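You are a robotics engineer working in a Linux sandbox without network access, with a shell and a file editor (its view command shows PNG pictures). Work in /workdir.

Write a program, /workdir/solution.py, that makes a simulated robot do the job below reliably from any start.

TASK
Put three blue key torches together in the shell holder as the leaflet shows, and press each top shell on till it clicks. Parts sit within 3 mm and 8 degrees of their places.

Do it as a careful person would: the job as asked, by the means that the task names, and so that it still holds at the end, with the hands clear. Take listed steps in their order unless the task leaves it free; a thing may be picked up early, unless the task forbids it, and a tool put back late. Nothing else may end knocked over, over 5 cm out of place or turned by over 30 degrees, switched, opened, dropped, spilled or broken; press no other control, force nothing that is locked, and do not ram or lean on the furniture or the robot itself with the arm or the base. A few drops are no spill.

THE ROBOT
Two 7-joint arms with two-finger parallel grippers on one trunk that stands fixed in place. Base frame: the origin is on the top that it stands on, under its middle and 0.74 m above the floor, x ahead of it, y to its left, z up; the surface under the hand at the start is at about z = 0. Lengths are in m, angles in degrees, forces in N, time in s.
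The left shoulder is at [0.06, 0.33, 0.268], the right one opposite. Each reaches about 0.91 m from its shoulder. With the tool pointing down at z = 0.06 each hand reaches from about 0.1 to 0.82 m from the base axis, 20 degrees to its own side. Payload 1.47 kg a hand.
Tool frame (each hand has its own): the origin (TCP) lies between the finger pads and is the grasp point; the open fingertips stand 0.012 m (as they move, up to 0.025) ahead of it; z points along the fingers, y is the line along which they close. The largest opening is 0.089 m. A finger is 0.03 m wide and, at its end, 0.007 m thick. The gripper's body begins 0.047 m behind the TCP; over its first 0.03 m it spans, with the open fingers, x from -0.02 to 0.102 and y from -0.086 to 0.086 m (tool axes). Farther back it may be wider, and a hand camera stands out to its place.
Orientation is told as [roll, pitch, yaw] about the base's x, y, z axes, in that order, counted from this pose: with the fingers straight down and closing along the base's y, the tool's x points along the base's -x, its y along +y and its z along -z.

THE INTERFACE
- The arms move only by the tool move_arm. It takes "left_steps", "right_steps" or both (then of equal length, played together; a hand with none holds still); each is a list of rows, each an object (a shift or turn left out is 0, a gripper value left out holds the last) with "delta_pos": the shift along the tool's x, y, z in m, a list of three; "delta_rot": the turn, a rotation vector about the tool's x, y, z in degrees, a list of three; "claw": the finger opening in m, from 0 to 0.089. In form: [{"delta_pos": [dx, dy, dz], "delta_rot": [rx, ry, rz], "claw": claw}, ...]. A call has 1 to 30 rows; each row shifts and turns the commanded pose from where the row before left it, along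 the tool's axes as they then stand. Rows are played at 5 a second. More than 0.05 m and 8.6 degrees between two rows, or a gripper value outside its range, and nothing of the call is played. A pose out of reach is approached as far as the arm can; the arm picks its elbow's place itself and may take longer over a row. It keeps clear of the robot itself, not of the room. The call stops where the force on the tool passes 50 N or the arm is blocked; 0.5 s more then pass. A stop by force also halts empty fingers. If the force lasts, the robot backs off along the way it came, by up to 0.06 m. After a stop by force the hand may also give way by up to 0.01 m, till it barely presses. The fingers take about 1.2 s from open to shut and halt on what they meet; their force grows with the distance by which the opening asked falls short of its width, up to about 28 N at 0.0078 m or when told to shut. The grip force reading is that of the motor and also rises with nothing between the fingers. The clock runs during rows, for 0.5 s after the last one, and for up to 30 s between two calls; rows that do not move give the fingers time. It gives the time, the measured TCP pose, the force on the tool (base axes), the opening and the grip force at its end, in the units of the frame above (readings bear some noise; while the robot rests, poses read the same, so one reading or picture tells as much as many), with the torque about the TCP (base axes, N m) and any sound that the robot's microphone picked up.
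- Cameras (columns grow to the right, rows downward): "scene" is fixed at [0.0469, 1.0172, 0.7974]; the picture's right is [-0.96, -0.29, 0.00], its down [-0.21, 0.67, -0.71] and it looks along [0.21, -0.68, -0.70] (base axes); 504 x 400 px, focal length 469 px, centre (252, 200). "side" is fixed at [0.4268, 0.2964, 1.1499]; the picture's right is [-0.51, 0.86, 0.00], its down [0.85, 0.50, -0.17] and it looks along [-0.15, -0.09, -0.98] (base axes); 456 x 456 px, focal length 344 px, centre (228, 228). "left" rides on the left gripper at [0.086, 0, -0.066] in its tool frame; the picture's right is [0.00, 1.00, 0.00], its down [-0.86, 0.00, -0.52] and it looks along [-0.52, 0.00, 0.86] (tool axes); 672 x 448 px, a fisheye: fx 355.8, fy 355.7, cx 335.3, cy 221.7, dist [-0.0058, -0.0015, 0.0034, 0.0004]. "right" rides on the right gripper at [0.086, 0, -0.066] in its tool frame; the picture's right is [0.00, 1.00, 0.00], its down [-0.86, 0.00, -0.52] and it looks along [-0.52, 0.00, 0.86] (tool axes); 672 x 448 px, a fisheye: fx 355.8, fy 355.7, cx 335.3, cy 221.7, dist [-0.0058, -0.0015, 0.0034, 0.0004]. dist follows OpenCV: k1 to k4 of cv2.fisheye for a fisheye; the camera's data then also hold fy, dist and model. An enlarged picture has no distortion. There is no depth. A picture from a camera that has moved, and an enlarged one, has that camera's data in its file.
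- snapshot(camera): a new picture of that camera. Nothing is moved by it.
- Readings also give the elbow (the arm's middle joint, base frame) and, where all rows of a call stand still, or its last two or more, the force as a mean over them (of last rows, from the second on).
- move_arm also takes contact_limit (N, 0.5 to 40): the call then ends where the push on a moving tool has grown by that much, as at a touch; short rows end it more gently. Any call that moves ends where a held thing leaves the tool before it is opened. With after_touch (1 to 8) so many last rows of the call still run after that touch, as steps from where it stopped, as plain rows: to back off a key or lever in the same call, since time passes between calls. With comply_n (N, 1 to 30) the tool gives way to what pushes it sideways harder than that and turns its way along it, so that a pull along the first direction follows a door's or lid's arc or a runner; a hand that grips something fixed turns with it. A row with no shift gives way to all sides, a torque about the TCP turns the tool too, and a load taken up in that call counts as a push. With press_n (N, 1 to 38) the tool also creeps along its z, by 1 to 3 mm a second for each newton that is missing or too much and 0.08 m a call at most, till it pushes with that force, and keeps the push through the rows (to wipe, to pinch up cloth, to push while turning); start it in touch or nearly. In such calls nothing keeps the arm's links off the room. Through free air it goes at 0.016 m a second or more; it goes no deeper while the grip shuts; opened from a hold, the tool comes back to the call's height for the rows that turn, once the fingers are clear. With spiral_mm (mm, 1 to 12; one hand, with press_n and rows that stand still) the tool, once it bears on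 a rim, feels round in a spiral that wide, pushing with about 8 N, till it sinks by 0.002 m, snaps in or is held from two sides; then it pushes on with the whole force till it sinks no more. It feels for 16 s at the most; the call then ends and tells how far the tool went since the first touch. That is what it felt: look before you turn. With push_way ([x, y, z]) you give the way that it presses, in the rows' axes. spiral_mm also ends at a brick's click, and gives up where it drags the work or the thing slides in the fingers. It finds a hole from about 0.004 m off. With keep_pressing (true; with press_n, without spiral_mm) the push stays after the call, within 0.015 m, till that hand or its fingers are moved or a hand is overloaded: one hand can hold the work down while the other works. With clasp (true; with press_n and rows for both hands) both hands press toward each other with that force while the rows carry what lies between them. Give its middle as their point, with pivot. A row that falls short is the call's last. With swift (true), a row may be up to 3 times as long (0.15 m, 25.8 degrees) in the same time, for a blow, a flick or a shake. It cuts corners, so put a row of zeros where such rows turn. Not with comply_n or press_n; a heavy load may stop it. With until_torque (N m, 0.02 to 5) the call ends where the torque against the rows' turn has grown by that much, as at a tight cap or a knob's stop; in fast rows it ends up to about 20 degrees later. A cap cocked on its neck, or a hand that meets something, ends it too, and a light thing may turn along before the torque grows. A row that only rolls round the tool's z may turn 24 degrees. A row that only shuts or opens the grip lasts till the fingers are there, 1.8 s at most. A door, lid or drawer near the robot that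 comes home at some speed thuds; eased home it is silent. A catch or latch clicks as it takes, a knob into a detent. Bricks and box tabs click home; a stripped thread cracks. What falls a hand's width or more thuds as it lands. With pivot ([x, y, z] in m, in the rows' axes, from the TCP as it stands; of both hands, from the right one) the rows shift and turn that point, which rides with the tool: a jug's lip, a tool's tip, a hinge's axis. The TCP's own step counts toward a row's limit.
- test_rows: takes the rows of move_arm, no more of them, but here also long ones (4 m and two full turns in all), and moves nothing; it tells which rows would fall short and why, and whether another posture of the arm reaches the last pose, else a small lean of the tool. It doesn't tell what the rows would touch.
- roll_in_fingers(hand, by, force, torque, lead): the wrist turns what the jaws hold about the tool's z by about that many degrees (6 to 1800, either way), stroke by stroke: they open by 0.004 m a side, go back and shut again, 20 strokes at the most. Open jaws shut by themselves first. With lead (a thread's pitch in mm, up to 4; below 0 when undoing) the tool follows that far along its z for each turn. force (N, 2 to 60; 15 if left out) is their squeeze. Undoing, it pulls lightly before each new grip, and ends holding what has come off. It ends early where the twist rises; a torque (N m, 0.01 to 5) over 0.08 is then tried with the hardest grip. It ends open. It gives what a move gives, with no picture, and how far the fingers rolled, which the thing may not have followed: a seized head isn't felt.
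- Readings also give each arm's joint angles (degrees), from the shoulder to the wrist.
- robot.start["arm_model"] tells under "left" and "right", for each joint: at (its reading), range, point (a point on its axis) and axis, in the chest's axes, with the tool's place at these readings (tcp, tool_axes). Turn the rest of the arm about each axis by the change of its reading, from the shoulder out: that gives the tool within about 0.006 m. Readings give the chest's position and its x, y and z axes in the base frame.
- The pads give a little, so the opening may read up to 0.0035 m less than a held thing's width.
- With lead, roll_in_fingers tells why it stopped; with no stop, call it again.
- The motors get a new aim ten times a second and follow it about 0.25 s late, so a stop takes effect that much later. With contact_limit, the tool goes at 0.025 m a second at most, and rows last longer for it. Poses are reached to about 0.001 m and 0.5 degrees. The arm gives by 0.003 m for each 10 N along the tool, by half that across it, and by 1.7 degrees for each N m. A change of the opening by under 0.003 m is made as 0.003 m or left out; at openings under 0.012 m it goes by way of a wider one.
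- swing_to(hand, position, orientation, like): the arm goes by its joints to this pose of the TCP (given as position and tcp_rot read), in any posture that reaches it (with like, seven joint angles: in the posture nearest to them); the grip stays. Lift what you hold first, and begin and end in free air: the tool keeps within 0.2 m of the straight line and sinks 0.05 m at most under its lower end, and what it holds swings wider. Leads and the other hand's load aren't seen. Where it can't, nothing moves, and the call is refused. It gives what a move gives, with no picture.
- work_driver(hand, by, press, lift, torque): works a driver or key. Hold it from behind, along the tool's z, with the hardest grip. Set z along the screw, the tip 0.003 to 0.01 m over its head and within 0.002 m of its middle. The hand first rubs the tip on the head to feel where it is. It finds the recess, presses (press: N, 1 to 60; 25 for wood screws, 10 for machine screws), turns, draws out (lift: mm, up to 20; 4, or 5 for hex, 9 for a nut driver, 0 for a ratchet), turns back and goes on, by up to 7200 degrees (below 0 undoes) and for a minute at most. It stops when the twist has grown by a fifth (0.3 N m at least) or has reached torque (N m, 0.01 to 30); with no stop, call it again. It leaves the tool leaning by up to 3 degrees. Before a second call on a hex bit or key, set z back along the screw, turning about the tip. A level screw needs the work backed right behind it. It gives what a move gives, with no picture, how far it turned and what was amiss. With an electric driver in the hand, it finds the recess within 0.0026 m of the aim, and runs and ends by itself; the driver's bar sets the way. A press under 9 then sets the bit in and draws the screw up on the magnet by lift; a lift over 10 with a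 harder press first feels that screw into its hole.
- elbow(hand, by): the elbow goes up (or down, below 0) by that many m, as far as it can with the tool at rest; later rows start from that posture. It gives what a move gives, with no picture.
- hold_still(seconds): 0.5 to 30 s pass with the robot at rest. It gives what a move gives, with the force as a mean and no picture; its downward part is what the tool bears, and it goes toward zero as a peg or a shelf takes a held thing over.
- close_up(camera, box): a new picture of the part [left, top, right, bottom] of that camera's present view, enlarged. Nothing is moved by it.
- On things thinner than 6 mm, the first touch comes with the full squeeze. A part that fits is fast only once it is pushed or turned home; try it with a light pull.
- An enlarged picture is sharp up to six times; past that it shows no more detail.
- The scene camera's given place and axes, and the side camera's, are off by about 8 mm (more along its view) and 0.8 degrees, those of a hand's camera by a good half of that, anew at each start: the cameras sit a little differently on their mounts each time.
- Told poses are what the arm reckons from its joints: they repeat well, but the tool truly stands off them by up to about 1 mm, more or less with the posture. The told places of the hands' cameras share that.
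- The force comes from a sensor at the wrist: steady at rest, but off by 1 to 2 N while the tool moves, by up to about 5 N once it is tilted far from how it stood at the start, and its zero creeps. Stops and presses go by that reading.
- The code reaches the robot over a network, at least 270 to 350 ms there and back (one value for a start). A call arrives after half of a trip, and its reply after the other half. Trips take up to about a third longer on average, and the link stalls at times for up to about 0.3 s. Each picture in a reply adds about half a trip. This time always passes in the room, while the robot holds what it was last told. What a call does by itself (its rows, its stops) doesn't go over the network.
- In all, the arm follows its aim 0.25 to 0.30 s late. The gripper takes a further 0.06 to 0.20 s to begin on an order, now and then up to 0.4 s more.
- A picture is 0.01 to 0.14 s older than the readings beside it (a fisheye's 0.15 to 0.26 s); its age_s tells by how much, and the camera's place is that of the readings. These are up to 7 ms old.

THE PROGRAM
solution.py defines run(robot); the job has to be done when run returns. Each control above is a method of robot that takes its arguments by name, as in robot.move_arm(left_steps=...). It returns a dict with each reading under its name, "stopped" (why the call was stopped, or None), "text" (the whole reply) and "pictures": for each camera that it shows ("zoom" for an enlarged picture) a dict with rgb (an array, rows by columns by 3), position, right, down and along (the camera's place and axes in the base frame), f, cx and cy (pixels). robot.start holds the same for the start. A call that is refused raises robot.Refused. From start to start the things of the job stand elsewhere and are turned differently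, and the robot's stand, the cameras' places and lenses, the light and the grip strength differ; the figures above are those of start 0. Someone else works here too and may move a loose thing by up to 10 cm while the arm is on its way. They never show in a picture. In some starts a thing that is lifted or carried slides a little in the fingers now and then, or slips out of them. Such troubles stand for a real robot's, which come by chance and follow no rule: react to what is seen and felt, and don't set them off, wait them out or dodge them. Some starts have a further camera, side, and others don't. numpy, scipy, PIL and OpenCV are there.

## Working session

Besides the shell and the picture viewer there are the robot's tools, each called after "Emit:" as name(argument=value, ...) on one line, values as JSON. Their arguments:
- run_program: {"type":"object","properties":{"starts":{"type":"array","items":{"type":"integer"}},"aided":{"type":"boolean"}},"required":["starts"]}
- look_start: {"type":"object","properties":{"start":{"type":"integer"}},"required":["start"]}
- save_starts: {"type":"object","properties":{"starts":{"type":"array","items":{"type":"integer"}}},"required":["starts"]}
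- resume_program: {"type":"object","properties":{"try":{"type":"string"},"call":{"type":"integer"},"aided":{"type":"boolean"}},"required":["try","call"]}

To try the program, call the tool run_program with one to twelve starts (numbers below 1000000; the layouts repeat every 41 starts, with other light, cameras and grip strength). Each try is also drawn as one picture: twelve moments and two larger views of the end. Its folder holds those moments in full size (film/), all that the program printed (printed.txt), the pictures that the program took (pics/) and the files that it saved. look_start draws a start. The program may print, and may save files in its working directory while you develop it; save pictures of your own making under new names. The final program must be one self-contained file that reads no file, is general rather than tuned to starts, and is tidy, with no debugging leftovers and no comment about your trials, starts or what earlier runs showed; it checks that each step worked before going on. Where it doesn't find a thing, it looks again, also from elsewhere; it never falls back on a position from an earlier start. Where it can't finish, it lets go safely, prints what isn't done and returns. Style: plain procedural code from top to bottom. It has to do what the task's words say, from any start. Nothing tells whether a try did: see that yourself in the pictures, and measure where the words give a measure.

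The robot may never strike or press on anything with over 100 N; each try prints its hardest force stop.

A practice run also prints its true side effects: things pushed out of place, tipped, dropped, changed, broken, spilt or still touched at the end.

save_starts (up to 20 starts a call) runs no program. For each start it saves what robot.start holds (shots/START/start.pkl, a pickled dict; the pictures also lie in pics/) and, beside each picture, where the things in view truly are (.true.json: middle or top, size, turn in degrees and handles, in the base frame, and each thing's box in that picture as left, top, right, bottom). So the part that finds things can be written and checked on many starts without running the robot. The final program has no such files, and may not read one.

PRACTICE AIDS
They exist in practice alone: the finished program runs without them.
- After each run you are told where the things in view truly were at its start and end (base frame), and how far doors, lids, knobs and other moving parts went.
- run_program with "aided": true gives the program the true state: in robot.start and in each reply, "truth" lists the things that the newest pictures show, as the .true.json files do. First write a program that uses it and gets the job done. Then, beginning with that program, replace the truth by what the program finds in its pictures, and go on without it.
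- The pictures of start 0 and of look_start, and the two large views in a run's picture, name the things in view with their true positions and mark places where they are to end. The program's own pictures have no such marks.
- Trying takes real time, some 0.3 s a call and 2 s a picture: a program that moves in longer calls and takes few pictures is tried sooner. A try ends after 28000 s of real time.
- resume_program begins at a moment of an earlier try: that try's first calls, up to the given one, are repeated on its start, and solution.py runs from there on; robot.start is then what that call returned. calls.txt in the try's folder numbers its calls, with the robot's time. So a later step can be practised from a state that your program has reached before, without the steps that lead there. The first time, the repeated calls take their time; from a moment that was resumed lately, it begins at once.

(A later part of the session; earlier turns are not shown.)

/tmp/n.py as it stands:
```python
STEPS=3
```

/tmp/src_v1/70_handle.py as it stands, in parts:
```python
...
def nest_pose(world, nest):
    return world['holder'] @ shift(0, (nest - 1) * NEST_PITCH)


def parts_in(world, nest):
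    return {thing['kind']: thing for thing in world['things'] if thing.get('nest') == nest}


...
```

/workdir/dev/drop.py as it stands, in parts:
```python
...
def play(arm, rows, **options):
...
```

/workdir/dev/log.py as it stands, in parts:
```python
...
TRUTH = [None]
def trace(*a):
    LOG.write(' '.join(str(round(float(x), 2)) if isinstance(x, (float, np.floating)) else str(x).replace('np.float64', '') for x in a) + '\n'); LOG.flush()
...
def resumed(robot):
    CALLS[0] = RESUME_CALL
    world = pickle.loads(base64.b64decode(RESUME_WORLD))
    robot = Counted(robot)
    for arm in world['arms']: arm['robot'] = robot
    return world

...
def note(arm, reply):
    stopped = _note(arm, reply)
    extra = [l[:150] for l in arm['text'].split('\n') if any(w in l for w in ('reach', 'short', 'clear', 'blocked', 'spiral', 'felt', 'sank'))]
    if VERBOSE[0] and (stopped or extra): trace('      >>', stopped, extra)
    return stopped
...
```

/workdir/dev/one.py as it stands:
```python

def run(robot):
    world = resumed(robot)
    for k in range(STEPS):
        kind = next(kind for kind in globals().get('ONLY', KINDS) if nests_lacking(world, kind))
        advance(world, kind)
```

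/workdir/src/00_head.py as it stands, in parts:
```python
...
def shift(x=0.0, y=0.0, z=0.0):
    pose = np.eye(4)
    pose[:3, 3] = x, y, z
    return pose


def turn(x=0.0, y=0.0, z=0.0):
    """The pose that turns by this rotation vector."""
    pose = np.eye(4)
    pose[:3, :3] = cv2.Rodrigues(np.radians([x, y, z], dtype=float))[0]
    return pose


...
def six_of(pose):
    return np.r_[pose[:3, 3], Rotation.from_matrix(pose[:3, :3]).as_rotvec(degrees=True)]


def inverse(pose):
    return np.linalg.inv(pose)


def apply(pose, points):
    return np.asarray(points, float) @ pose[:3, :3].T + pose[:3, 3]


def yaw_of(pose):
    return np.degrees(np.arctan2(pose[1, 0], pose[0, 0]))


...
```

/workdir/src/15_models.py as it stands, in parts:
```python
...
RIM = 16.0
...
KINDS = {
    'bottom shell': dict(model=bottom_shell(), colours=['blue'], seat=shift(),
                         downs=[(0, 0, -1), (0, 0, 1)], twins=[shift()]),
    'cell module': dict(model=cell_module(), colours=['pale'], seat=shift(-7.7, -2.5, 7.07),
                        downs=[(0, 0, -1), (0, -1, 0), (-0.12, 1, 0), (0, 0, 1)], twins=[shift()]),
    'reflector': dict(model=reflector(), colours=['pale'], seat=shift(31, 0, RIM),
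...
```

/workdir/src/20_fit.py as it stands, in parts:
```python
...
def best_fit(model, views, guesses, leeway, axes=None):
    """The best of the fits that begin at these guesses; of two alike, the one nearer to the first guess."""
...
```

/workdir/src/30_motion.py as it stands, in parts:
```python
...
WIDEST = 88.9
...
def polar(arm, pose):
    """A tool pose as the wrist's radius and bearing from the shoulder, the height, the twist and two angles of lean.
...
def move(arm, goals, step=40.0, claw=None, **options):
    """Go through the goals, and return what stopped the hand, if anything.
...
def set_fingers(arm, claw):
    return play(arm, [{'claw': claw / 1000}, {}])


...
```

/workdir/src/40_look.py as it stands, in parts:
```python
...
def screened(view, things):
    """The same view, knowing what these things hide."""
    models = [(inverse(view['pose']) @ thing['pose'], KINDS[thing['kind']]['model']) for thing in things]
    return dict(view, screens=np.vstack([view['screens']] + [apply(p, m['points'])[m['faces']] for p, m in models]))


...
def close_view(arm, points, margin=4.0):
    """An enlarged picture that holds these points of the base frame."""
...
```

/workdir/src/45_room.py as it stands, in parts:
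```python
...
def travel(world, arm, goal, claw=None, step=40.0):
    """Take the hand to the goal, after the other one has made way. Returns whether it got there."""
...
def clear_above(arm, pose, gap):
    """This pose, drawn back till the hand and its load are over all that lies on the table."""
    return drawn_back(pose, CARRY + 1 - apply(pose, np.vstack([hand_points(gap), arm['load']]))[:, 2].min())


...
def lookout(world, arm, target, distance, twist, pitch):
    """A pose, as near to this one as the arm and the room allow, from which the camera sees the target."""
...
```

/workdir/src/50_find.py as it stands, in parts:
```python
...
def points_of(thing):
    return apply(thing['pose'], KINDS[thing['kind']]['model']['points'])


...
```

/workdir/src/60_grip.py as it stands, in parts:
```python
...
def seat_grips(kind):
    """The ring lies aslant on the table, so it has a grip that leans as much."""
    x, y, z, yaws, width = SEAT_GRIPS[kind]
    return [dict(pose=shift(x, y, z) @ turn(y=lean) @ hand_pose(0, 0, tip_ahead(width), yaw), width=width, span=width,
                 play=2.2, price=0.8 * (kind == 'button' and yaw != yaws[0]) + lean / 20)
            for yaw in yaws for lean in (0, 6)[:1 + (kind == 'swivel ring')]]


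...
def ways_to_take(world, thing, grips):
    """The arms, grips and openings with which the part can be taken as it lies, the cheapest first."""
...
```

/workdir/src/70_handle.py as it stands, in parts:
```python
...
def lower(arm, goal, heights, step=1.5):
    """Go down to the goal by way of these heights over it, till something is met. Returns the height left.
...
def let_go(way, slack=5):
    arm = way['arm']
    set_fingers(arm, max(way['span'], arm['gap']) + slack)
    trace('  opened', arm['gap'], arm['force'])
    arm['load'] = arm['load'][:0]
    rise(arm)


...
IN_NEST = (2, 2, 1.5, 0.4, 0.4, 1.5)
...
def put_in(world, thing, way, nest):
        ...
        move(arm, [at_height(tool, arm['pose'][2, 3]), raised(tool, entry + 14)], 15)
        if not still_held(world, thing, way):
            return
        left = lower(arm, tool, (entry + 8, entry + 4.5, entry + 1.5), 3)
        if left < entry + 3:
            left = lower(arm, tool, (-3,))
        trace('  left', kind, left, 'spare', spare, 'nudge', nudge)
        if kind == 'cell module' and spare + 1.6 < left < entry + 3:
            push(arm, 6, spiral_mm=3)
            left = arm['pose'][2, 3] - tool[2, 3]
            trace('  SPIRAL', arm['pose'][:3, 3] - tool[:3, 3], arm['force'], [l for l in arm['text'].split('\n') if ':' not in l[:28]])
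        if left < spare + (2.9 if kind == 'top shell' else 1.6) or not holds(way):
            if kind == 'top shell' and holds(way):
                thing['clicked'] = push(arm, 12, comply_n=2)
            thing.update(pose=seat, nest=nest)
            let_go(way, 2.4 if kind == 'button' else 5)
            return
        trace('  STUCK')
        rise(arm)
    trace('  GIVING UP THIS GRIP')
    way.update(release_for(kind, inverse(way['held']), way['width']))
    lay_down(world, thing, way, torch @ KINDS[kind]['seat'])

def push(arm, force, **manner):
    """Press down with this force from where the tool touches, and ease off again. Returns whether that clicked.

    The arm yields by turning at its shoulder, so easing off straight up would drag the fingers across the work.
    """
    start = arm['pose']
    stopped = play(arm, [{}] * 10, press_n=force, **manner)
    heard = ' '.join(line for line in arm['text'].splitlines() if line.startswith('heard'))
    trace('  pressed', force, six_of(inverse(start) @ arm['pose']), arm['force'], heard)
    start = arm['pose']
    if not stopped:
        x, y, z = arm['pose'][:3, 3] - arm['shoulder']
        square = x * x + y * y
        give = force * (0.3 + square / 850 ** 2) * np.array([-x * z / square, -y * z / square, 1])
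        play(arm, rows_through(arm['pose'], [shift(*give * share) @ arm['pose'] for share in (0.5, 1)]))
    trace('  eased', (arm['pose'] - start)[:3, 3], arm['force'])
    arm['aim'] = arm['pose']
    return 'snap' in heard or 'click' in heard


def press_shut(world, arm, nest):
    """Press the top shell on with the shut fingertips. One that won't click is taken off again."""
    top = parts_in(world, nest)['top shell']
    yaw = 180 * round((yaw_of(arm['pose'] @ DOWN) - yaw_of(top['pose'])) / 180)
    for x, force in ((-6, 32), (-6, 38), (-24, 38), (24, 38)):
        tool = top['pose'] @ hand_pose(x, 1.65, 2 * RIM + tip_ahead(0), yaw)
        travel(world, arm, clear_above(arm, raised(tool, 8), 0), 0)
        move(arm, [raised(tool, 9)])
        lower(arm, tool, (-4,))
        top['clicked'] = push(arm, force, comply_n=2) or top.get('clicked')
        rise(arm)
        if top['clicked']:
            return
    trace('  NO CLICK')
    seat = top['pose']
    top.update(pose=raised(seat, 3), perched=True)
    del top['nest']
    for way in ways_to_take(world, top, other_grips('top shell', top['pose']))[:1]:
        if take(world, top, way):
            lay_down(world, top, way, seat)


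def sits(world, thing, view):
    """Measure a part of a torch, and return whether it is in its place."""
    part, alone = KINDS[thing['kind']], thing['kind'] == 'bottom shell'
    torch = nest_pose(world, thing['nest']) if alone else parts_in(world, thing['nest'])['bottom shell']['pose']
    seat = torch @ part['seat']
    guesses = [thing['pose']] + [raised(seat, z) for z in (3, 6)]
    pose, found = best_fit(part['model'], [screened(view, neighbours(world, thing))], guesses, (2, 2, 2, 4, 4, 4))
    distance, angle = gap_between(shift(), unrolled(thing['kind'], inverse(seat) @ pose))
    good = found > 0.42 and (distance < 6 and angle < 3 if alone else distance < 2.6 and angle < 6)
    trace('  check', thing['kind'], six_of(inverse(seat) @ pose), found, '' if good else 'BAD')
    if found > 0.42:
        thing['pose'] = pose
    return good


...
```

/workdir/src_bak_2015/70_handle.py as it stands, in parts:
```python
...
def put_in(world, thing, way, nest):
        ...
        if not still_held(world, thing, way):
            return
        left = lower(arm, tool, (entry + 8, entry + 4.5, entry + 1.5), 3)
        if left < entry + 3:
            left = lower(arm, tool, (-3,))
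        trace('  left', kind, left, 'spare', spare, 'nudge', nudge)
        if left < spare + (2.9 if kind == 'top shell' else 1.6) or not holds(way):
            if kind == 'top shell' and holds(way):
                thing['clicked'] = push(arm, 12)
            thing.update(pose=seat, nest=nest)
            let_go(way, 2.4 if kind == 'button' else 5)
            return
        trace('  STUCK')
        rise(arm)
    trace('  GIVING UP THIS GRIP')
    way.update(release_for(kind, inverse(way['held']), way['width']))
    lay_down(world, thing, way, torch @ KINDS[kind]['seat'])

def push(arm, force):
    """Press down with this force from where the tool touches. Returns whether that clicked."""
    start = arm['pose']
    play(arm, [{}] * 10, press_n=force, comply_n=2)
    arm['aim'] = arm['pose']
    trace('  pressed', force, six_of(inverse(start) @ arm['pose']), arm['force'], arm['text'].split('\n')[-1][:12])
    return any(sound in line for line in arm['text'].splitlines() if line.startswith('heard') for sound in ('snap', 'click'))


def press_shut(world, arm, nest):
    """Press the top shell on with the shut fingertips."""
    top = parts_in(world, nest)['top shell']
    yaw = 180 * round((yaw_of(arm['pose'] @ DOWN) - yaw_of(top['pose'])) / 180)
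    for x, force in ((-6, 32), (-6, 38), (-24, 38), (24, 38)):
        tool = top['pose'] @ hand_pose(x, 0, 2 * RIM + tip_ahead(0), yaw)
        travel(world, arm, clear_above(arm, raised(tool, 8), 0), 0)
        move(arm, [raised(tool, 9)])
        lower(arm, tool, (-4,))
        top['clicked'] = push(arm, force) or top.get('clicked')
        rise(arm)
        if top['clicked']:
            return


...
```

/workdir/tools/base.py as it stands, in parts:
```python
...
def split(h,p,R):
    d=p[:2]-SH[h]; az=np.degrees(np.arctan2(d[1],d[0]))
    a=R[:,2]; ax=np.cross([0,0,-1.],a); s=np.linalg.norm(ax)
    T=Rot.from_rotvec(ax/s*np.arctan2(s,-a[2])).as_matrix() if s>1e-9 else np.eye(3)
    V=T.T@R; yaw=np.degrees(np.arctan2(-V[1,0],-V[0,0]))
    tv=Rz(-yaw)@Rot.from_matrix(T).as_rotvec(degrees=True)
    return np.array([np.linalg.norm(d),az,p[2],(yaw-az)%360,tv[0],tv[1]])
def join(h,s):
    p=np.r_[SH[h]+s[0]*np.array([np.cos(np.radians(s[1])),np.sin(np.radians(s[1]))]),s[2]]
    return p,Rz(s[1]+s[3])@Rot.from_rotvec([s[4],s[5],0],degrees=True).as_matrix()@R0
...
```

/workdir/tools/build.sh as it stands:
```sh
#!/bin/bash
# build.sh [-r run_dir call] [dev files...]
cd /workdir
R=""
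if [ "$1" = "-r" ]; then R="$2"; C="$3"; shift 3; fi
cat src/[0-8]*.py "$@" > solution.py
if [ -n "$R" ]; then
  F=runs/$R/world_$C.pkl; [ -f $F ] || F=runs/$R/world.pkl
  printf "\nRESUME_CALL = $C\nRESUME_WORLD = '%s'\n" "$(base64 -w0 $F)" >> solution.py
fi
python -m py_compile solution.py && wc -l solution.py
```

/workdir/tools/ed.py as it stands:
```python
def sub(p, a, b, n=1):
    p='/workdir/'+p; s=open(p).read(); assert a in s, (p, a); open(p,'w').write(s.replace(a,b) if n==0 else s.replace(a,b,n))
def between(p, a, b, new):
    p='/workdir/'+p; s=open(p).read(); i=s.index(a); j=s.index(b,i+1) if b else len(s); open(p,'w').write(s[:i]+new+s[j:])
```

```bash
cd /workdir; cat > /tmp/e.py <<'EOF'
exec(open('tools/ed.py').read())
p='src/70_handle.py'
between(p, "def push(", "def press_shut", '''def push(arm, force):
    """Press down from where the tool touches, up to this force. Returns whether that clicked.

    The arm yields by turning at its shoulder. It is aimed along that turn, or the fingers would drag the work.
    """
    x, y, z = arm['pose'][:3, 3] - arm['shoulder']
    start = arm['pose']
    move(arm, [shift(*force * np.array([x * z, y * z, -x * x - y * y]) / (x * x + y * y)) @ arm['pose']], 1.6, contact_limit=force)
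    heard = ' '.join(line for line in arm['text'].splitlines() if line.startswith('heard'))
    trace('  pressed', force, six_of(inverse(start) @ arm['pose']), arm['force'], heard, arm['text'].split('\\n')[0], [l for l in arm['text'].split('\\n') if 'stopped' in l])
    return 'snap' in heard or 'click' in heard


''')
sub(p, "push(arm, 12, comply_n=2)", "push(arm, 12)")
sub(p, "push(arm, force, comply_n=2) or", "push(arm, force) or")
sub(p, "            push(arm, 6, spiral_mm=3)\n", "            play(arm, [{}] * 5, press_n=6, spiral_mm=3)\n            play(arm, [{'delta_pos': [0, 0, -0.003]}])\n            arm['aim'] = arm['pose']\n")
EOF
python /tmp/e.py; grep "saved\|top shell to" runs/057_start52/log.txt | tail -9 | tr '\n' ';';  printf "STEPS=4\n" > /tmp/n.py; grep -n "saved" runs/057_start50/log.txt | sed -n '11,13p'
```

```text
=== saved at call 485 cpu 142.63;top shell to 0 right price 0.0 ;=== saved at call 512 cpu 150.57;top shell to 1 right price 0.0 ;=== saved at call 542 cpu 158.59;top shell to 2 right price 4.12 relay;=== saved at call 558 cpu 160.28;top shell to 2 right price 0.0 ;=== saved at call 587 cpu 167.35;229:=== saved at call 306 cpu 90.1
250:=== saved at call 336 cpu 92.33
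254:=== saved at call 342 cpu 93.65
```

```bash
cd /workdir; tools/build.sh -r 057_start52 485 dev/log.py /tmp/n.py dev/one.py
```

```text
1904 solution.py
```

Emit:
resume_program(try="057_start52", call=485)

```text
start 52: the program ran to its end; ended at 1219 s after 99 calls; force stops 0; side effects: none; picture: runs/060_start52/film.png
truly, at the start (base frame, m): bottom shell middle [0.234, 0.467, 0.01], turned 72.0 degrees; cell module middle [0.183, 0.171, 0.009], turned -156.0 degrees; lamp reflector middle [0.151, 0.012, 0.012], turned 23.0 degrees; large button middle [0.187, -0.038, 0.004], turned 169.0 degrees; swivel ring middle [0.247, -0.209, 0.013], turned 15.0 degrees; bottom shell middle [0.305, 0.283, 0.01], turned 116.0 degrees; cell module middle [0.436, 0.127, 0.009], turned -21.0 degrees; lamp reflector middle [0.065, -0.063, 0.012], turned 89.0 degrees; large button middle [0.428, -0.041, 0.004], turned -126.0 degrees; swivel ring middle [0.262, -0.263, 0.013], turned 15.0 degrees; bottom shell middle [0.333, 0.462, 0.01], turned 170.0 degrees; cell module middle [0.393, 0.207, 0.009], turned 120.0 degrees; lamp reflector middle [0.379, -0.143, 0.012], turned 13.0 degrees; large button middle [0.2, 0.012, 0.004], turned -117.0 degrees; swivel ring middle [0.276, -0.317, 0.013], turned 15.0 degrees; top shell middle [0.051, -0.163, 0.008], turned -97.0 degrees
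truly, at the end (base frame, m): bottom shell middle [0.335, 0.102, 0.018], turned 1.0 degrees; cell module middle [0.327, 0.096, 0.024], turned 1.0 degrees; lamp reflector middle [0.365, -0.06, 0.024], turned 0.0 degrees; large button middle [0.343, 0.036, 0.024], turned -38.0 degrees; swivel ring middle [0.274, 0.1, 0.024], turned 0.0 degrees; bottom shell middle [0.335, -0.057, 0.018], turned 0.0 degrees; cell module middle [0.327, 0.017, 0.024], turned 0.0 degrees; lamp reflector middle [0.366, 0.02, 0.024], turned 1.0 degrees; large button middle [0.342, 0.115, 0.024], turned -38.0 degrees; swivel ring middle [0.274, 0.021, 0.024], turned 0.0 degrees; bottom shell middle [0.335, 0.023, 0.018], turned 0.0 degrees; cell module middle [0.327, -0.063, 0.024], turned 1.0 degrees; lamp reflector middle [0.366, 0.099, 0.024], turned 0.0 degrees; large button middle [0.342, -0.044, 0.024], turned -39.0 degrees; swivel ring middle [0.274, -0.06, 0.024], turned 2.0 degrees; top shell middle [0.335, 0.102, 0.032], turned 1.0 degrees
```

```bash
cd /workdir; grep "pressed\|opened\|unwind\|left top\|SHORT\|lower -4\|  nest" runs/060_start52/log.txt | cut -c1-190
```

```text
[0]   nest 0 [ 0.57 -1.49  0.06  0.04 -0.12  0.79] 0.71
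[3]   nest 0 [ 0.04 -1.26 -0.61 -0.07 -0.08  1.03] 0.66
  left top shell 1.4 spare 0 nudge (0, 0)
  pressed 12 [ 0.09  0.3  -0.    0.3   0.11  0.5 ] [0.  0.3 1.3]  time: 1054.8 ["stopped in row 6 (right hand): the force on the tool changed by as much as was asked; the commanded pose now 
  opened 49.6 [0.03 0.65 0.07]
    lower -4 [0.09 0.57 1.27] [ 0.12 -0.22 -0.15] [0.1 0.3 0.5] 0.0
  pressed 32 [-0.8   0.28  1.2   0.4   0.3  -0.1 ] [-0.4  0.3  2.1] heard: snap time: 1066.8 ["stopped in row 15 (right hand): the force on the tool changed by as much as was asked; the comm
[4]   nest 1 [-0.41 -0.48 -0.34 -0.   -0.04 -0.25] 0.68
[7]   nest 1 [-0.93 -0.75 -0.45 -0.15 -0.16 -0.19] 0.72
  left top shell 1.65 spare 0 nudge (0, 0)
  pressed 12 [-0.2  0.2 -0.  -0.2 -0.2  0. ] [0.  0.5 1.2]  time: 1117.1 ["stopped in row 7 (right hand): the force on the tool changed by as much as was asked; the commanded pose now lies o
  opened 49.1 [-0.04  0.61 -0.06]
    lower -4 [0.42 0.15 1.2 ] [0.3  0.   0.12] [0.1 0.7 0.2] 0.0
  pressed 32 [ 0.5  -0.29  1.3  -0.6  -0.1   0.  ] [-0.4  0.2  1.8] heard: snap time: 1128.9 ["stopped in row 15 (right hand): the force on the tool changed by as much as was asked; the comm
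  opened 37.6 [ 0.15  0.51 -0.19]
[9]   nest 2 [-0.63 -1.19 -0.16  0.18 -0.31  0.59] 0.64
[12]   nest 2 [-0.68 -0.86 -0.33 -0.03 -0.32  0.52] 0.71
  left top shell 1.62 spare 0 nudge (0, 0)
  pressed 12 [ 0.1 -0.2  0.1  0.1 -0.1 -0. ] [ 0.4 -0.1  1.1]  time: 1204.8 ["stopped in row 8 (right hand): the force on the tool changed by as much as was asked; the commanded pose now lie
  opened 49.6 [ 0.44  0.35 -0.1 ]
    lower -4 [-0.23  0.55  1.27] [0.11 0.06 0.24] [0.3 0.2 0.4] 0.0
  pressed 32 [ 0.41 -0.19  1.3  -0.8  -0.1  -0.1 ] [-0.3 -0.2  1.9] heard: snap time: 1217.1 ["stopped in row 16 (right hand): the force on the tool changed by as much as was asked; the comm
```

```bash
cd /workdir; sed -n '/^def refine/,/^def search/p;/^def best_fit/,/^$/p' src/20_fit.py; cat > /tmp/e.py <<'EOF'
exec(open('tools/ed.py').read())
p='src/70_handle.py'
sub(p, "def sits(", '''def true_up(world, arm, nest):
    """Closing a torch can swing its ring aside. If it did, the fingers bring the ring back in line."""
    top, ring = (parts_in(world, nest)[kind] for kind in ('top shell', 'swivel ring'))
    twist = polar(arm, arm['pose'])[3]
    for pitch in (31, 20, 10):
        travel(world, arm, lookout(world, arm, apply(top['pose'], [-30, 0, RIM]), 150, twist, pitch), WIDEST)
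        view = close_view(arm, np.vstack([points_of(top), points_of(ring)]), 6)
        guesses = [top['pose'] @ shift(0, y) for y in (0, 1.6, -1.6)]
        pose, found = best_fit(KINDS['top shell']['model'], [view], guesses, IN_NEST)
        if found > 0.42:
            top['pose'] = pose
        ring['pose'] = top['pose'] @ KINDS['swivel ring']['seat']
        guesses = [ring['pose'] @ shift(17) @ turn(z=yaw) @ shift(-17) for yaw in (0, 4, -4, 8, -8)]
        trace('  top', six_of(inverse(nest_pose(world, nest)) @ pose), found)
        pose, found = best_fit(KINDS['swivel ring']['model'], [screened(view, [top])], guesses, (2, 2, 1, 4, 4, 6))
        trace('  ring', six_of(inverse(ring['pose']) @ pose), found)
        if found > 0.42 and abs(yaw_of(inverse(top['pose']) @ pose)) < 4:
            return
        trace('  RING ASKEW')
        for way in ways_to_take(world, ring, seat_grips('swivel ring'))[:1]:
            tool = ring['pose'] @ way['pose']
            if travel(world, way['arm'], clear_above(way['arm'], tool, 46), 46):
                if lower(way['arm'], tool, (14, 0), 4) < 3:
                    set_fingers(way['arm'], way['width'])
                let_go(way, 10)


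def sits(''')
sub(p, """        if top['clicked']:
            return
""", """        if top['clicked']:
            true_up(world, arm, nest)
            return
""")
EOF
python /tmp/e.py; cat > /tmp/p.py <<'EOF'

def run(robot):
    world = resumed(robot)
    for arm in world['arms']:
        note(arm, robot.start); arm['aim'] = arm['pose']
    for nest in range(3):
        true_up(world, world['arms'][1], nest)
        trace([(t['name'], t['centre'][1], t['yaw']) for t in TRUTH[0] if t['name'] in ('swivel ring', 'top shell')])
EOF
tools/build.sh -r 057_start52 587 dev/log.py /tmp/p.py
```

```text
def refine(model, views, pose, leeway, spreads=(1.0, 0.4, 0.15), axes=None, count=900):
    """The pose near this one that fits best, and the share of the edges found.

    leeway is along and about the axes, which are level and follow the model's x unless given.
    """
    frame = turn(z=yaw_of(pose)) if axes is None else axes.copy()
    frame[:3, 3] = apply(pose, middle_of(model))
    rest = inverse(frame) @ pose
    values, found = fit(model, views, lambda v, view: inverse(view['pose']) @ frame @ pose_from(v) @ rest,
                        np.zeros(6), np.array(leeway, float), spreads, count)
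    return frame @ pose_from(values) @ rest, found


def best_fit(model, views, guesses, leeway, axes=None):
def best_fit(model, views, guesses, leeway, axes=None):
    """The best of the fits that begin at these guesses; of two alike, the one nearer to the first guess."""
    """The best of the fits that begin at these guesses; of two alike, the one nearer to the first guess."""
    def merit(result):
    def merit(result):
        return result[1] - 0.005 * sum(gap_between(guesses[0], result[0]))
        return result[1] - 0.005 * sum(gap_between(guesses[0], result[0]))


    rough = [refine(model, views, guess, leeway, (1.5, 0.8, 0.4, 0.25), axes, 250) for guess in guesses]
    rough = sorted(rough, key=merit)[-3:]
    return max((refine(model, views, pose, leeway, (0.6, 0.3, 0.15), axes) for pose, _ in rough), key=merit)


def overhead(view, middle, half, grain):
    """The same picture as a camera at its place would take it straight down.

    It shows a square round the middle, with grain mm to a pixel at the middle's height.
    """
    place = view['pose'][:3, 3]
    steps = np.arange(-half, half + grain / 2, grain)
    ground = middle + np.stack(np.broadcast_arrays(steps, -steps[:, None], 0.0), -1)
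    seen = apply(inverse(view['pose']), ground)
    spots = pixels(view, seen)
    coarser = grain * view['f'] / norm(middle - place)
    image = cv2.GaussianBlur(view['image'], (0, 0), max(0.5 * coarser - 0.4, 0.01))
    free = np.ones(image.shape[:2], np.uint8)
    for triangle in view['screens']:
        cv2.fillConvexPoly(free, np.rint(pixels(view, triangle)).astype(np.int32), 0)
    shown = in_picture(view, seen) & (lookup(free, spots) > 0)
    pose = shift(*place) @ turn(x=180)
    return dict(f=(place[2] - middle[2]) / grain, centre=((place - ground[0, 0]) * [1, -1, 0])[:2] / grain,
                image=lookup(image, spots), faint=view['faint'] + 3, pose=pose, ground=ground, shown=shown,
                size=np.array(shown.shape), screens=apply(inverse(pose) @ view['pose'], view['screens']))


def search(model, view, guess, reach, swing, count=3):
1933 solution.py
```

Emit:
resume_program(try="057_start52", call=587, aided=true)

```text
start 52: the program ran to its end; ended at 1234 s after 6 calls; force stops 0; side effects: none; picture: runs/061_start52/film.png
truly, at the start (base frame, m): bottom shell middle [0.234, 0.467, 0.01], turned 72.0 degrees; cell module middle [0.183, 0.171, 0.009], turned -156.0 degrees; lamp reflector middle [0.151, 0.012, 0.012], turned 23.0 degrees; large button middle [0.187, -0.038, 0.004], turned 169.0 degrees; swivel ring middle [0.247, -0.209, 0.013], turned 15.0 degrees; bottom shell middle [0.305, 0.283, 0.01], turned 116.0 degrees; cell module middle [0.436, 0.127, 0.009], turned -21.0 degrees; lamp reflector middle [0.065, -0.063, 0.012], turned 89.0 degrees; large button middle [0.428, -0.041, 0.004], turned -126.0 degrees; swivel ring middle [0.262, -0.263, 0.013], turned 15.0 degrees; bottom shell middle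 [0.333, 0.462, 0.01], turned 170.0 degrees; cell module middle [0.393, 0.207, 0.009], turned 120.0 degrees; lamp reflector middle [0.379, -0.143, 0.012], turned 13.0 degrees; large button middle [0.2, 0.012, 0.004], turned -117.0 degrees; swivel ring middle [0.276, -0.317, 0.013], turned 15.0 degrees; top shell middle [0.051, -0.163, 0.008], turned -97.0 degrees
truly, at the end (base frame, m): bottom shell middle [0.334, 0.103, 0.018], turned 0.0 degrees; cell module middle [0.327, 0.097, 0.024], turned -1.0 degrees; large button middle [0.343, 0.036, 0.024], turned -39.0 degrees; swivel ring middle [0.273, 0.101, 0.024], turned 2.0 degrees; bottom shell middle [0.334, -0.056, 0.018], turned -1.0 degrees; cell module middle [0.327, 0.017, 0.024], turned 0.0 degrees; lamp reflector middle [0.366, 0.02, 0.024], turned -1.0 degrees; large button middle [0.342, 0.116, 0.024], turned -37.0 degrees; swivel ring middle [0.274, 0.021, 0.024], turned 0.0 degrees; bottom shell middle [0.335, 0.023, 0.018], turned 0.0 degrees; lamp reflector middle [0.365, 0.099, 0.024], turned -1.0 degrees; large button middle [0.342, -0.044, 0.024], turned -39.0 degrees; swivel ring middle [0.274, -0.059, 0.024], turned 7.0 degrees; top shell middle [0.334, 0.103, 0.032], turned 0.0 degrees; top shell middle [0.335, 0.023, 0.032], turned 0.0 degrees; top shell middle [0.334, -0.056, 0.032], turned -1.0 degrees
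```

```bash
cd /workdir; cut -c1-260 runs/061_start52/log.txt
```

```text
[0]   top [-1.54  0.6   0.04  0.04 -0.28 -1.18] 0.84
  ring [ 0.58 -2.51 -0.87 -0.63  3.42  2.11] 0.52
[('swivel ring', 0.101, 2.0), ('swivel ring', 0.021, 0.0), ('swivel ring', -0.059, 7.0), ('top shell', 0.103, 0.0)]
[1]   top [-1.   -1.03 -0.35  0.06 -0.28 -0.4 ] 0.88
  ring [ 0.12 -0.39 -1.09  0.28  3.8  -1.55] 0.54
[('swivel ring', 0.101, 2.0), ('swivel ring', 0.021, 0.0), ('swivel ring', -0.059, 7.0), ('top shell', 0.103, 0.0)]
[2]   top [-0.36 -1.31 -0.06  0.16 -0.34 -0.43] 0.87
  ring [-0.09 -0.96 -1.01 -0.78  3.84 -0.49] 0.53
[('swivel ring', 0.101, 2.0), ('swivel ring', 0.021, 0.0), ('swivel ring', -0.059, 7.0), ('top shell', 0.103, 0.0)]
```

```bash
cd /workdir; ls; wc -l src/*; cat tools/build.sh
```

```text
__pycache__
dev
pics
runs
shots
solution.py
src
src_bak_2015
start0
tools
v
   62 src/00_head.py
   84 src/10_mesh.py
  138 src/15_models.py
  215 src/20_fit.py
  109 src/30_motion.py
   75 src/40_look.py
  187 src/45_room.py
  358 src/50_find.py
  186 src/60_grip.py
  344 src/70_handle.py
  117 src/80_main.py
 1875 total
#!/bin/bash
# build.sh [-r run_dir call] [dev files...]
cd /workdir
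R=""
if [ "$1" = "-r" ]; then R="$2"; C="$3"; shift 3; fi
cat src/[0-8]*.py "$@" > solution.py
if [ -n "$R" ]; then
  F=runs/$R/world_$C.pkl; [ -f $F ] || F=runs/$R/world.pkl
  printf "\nRESUME_CALL = $C\nRESUME_WORLD = '%s'\n" "$(base64 -w0 $F)" >> solution.py
fi
python -m py_compile solution.py && wc -l solution.py
```

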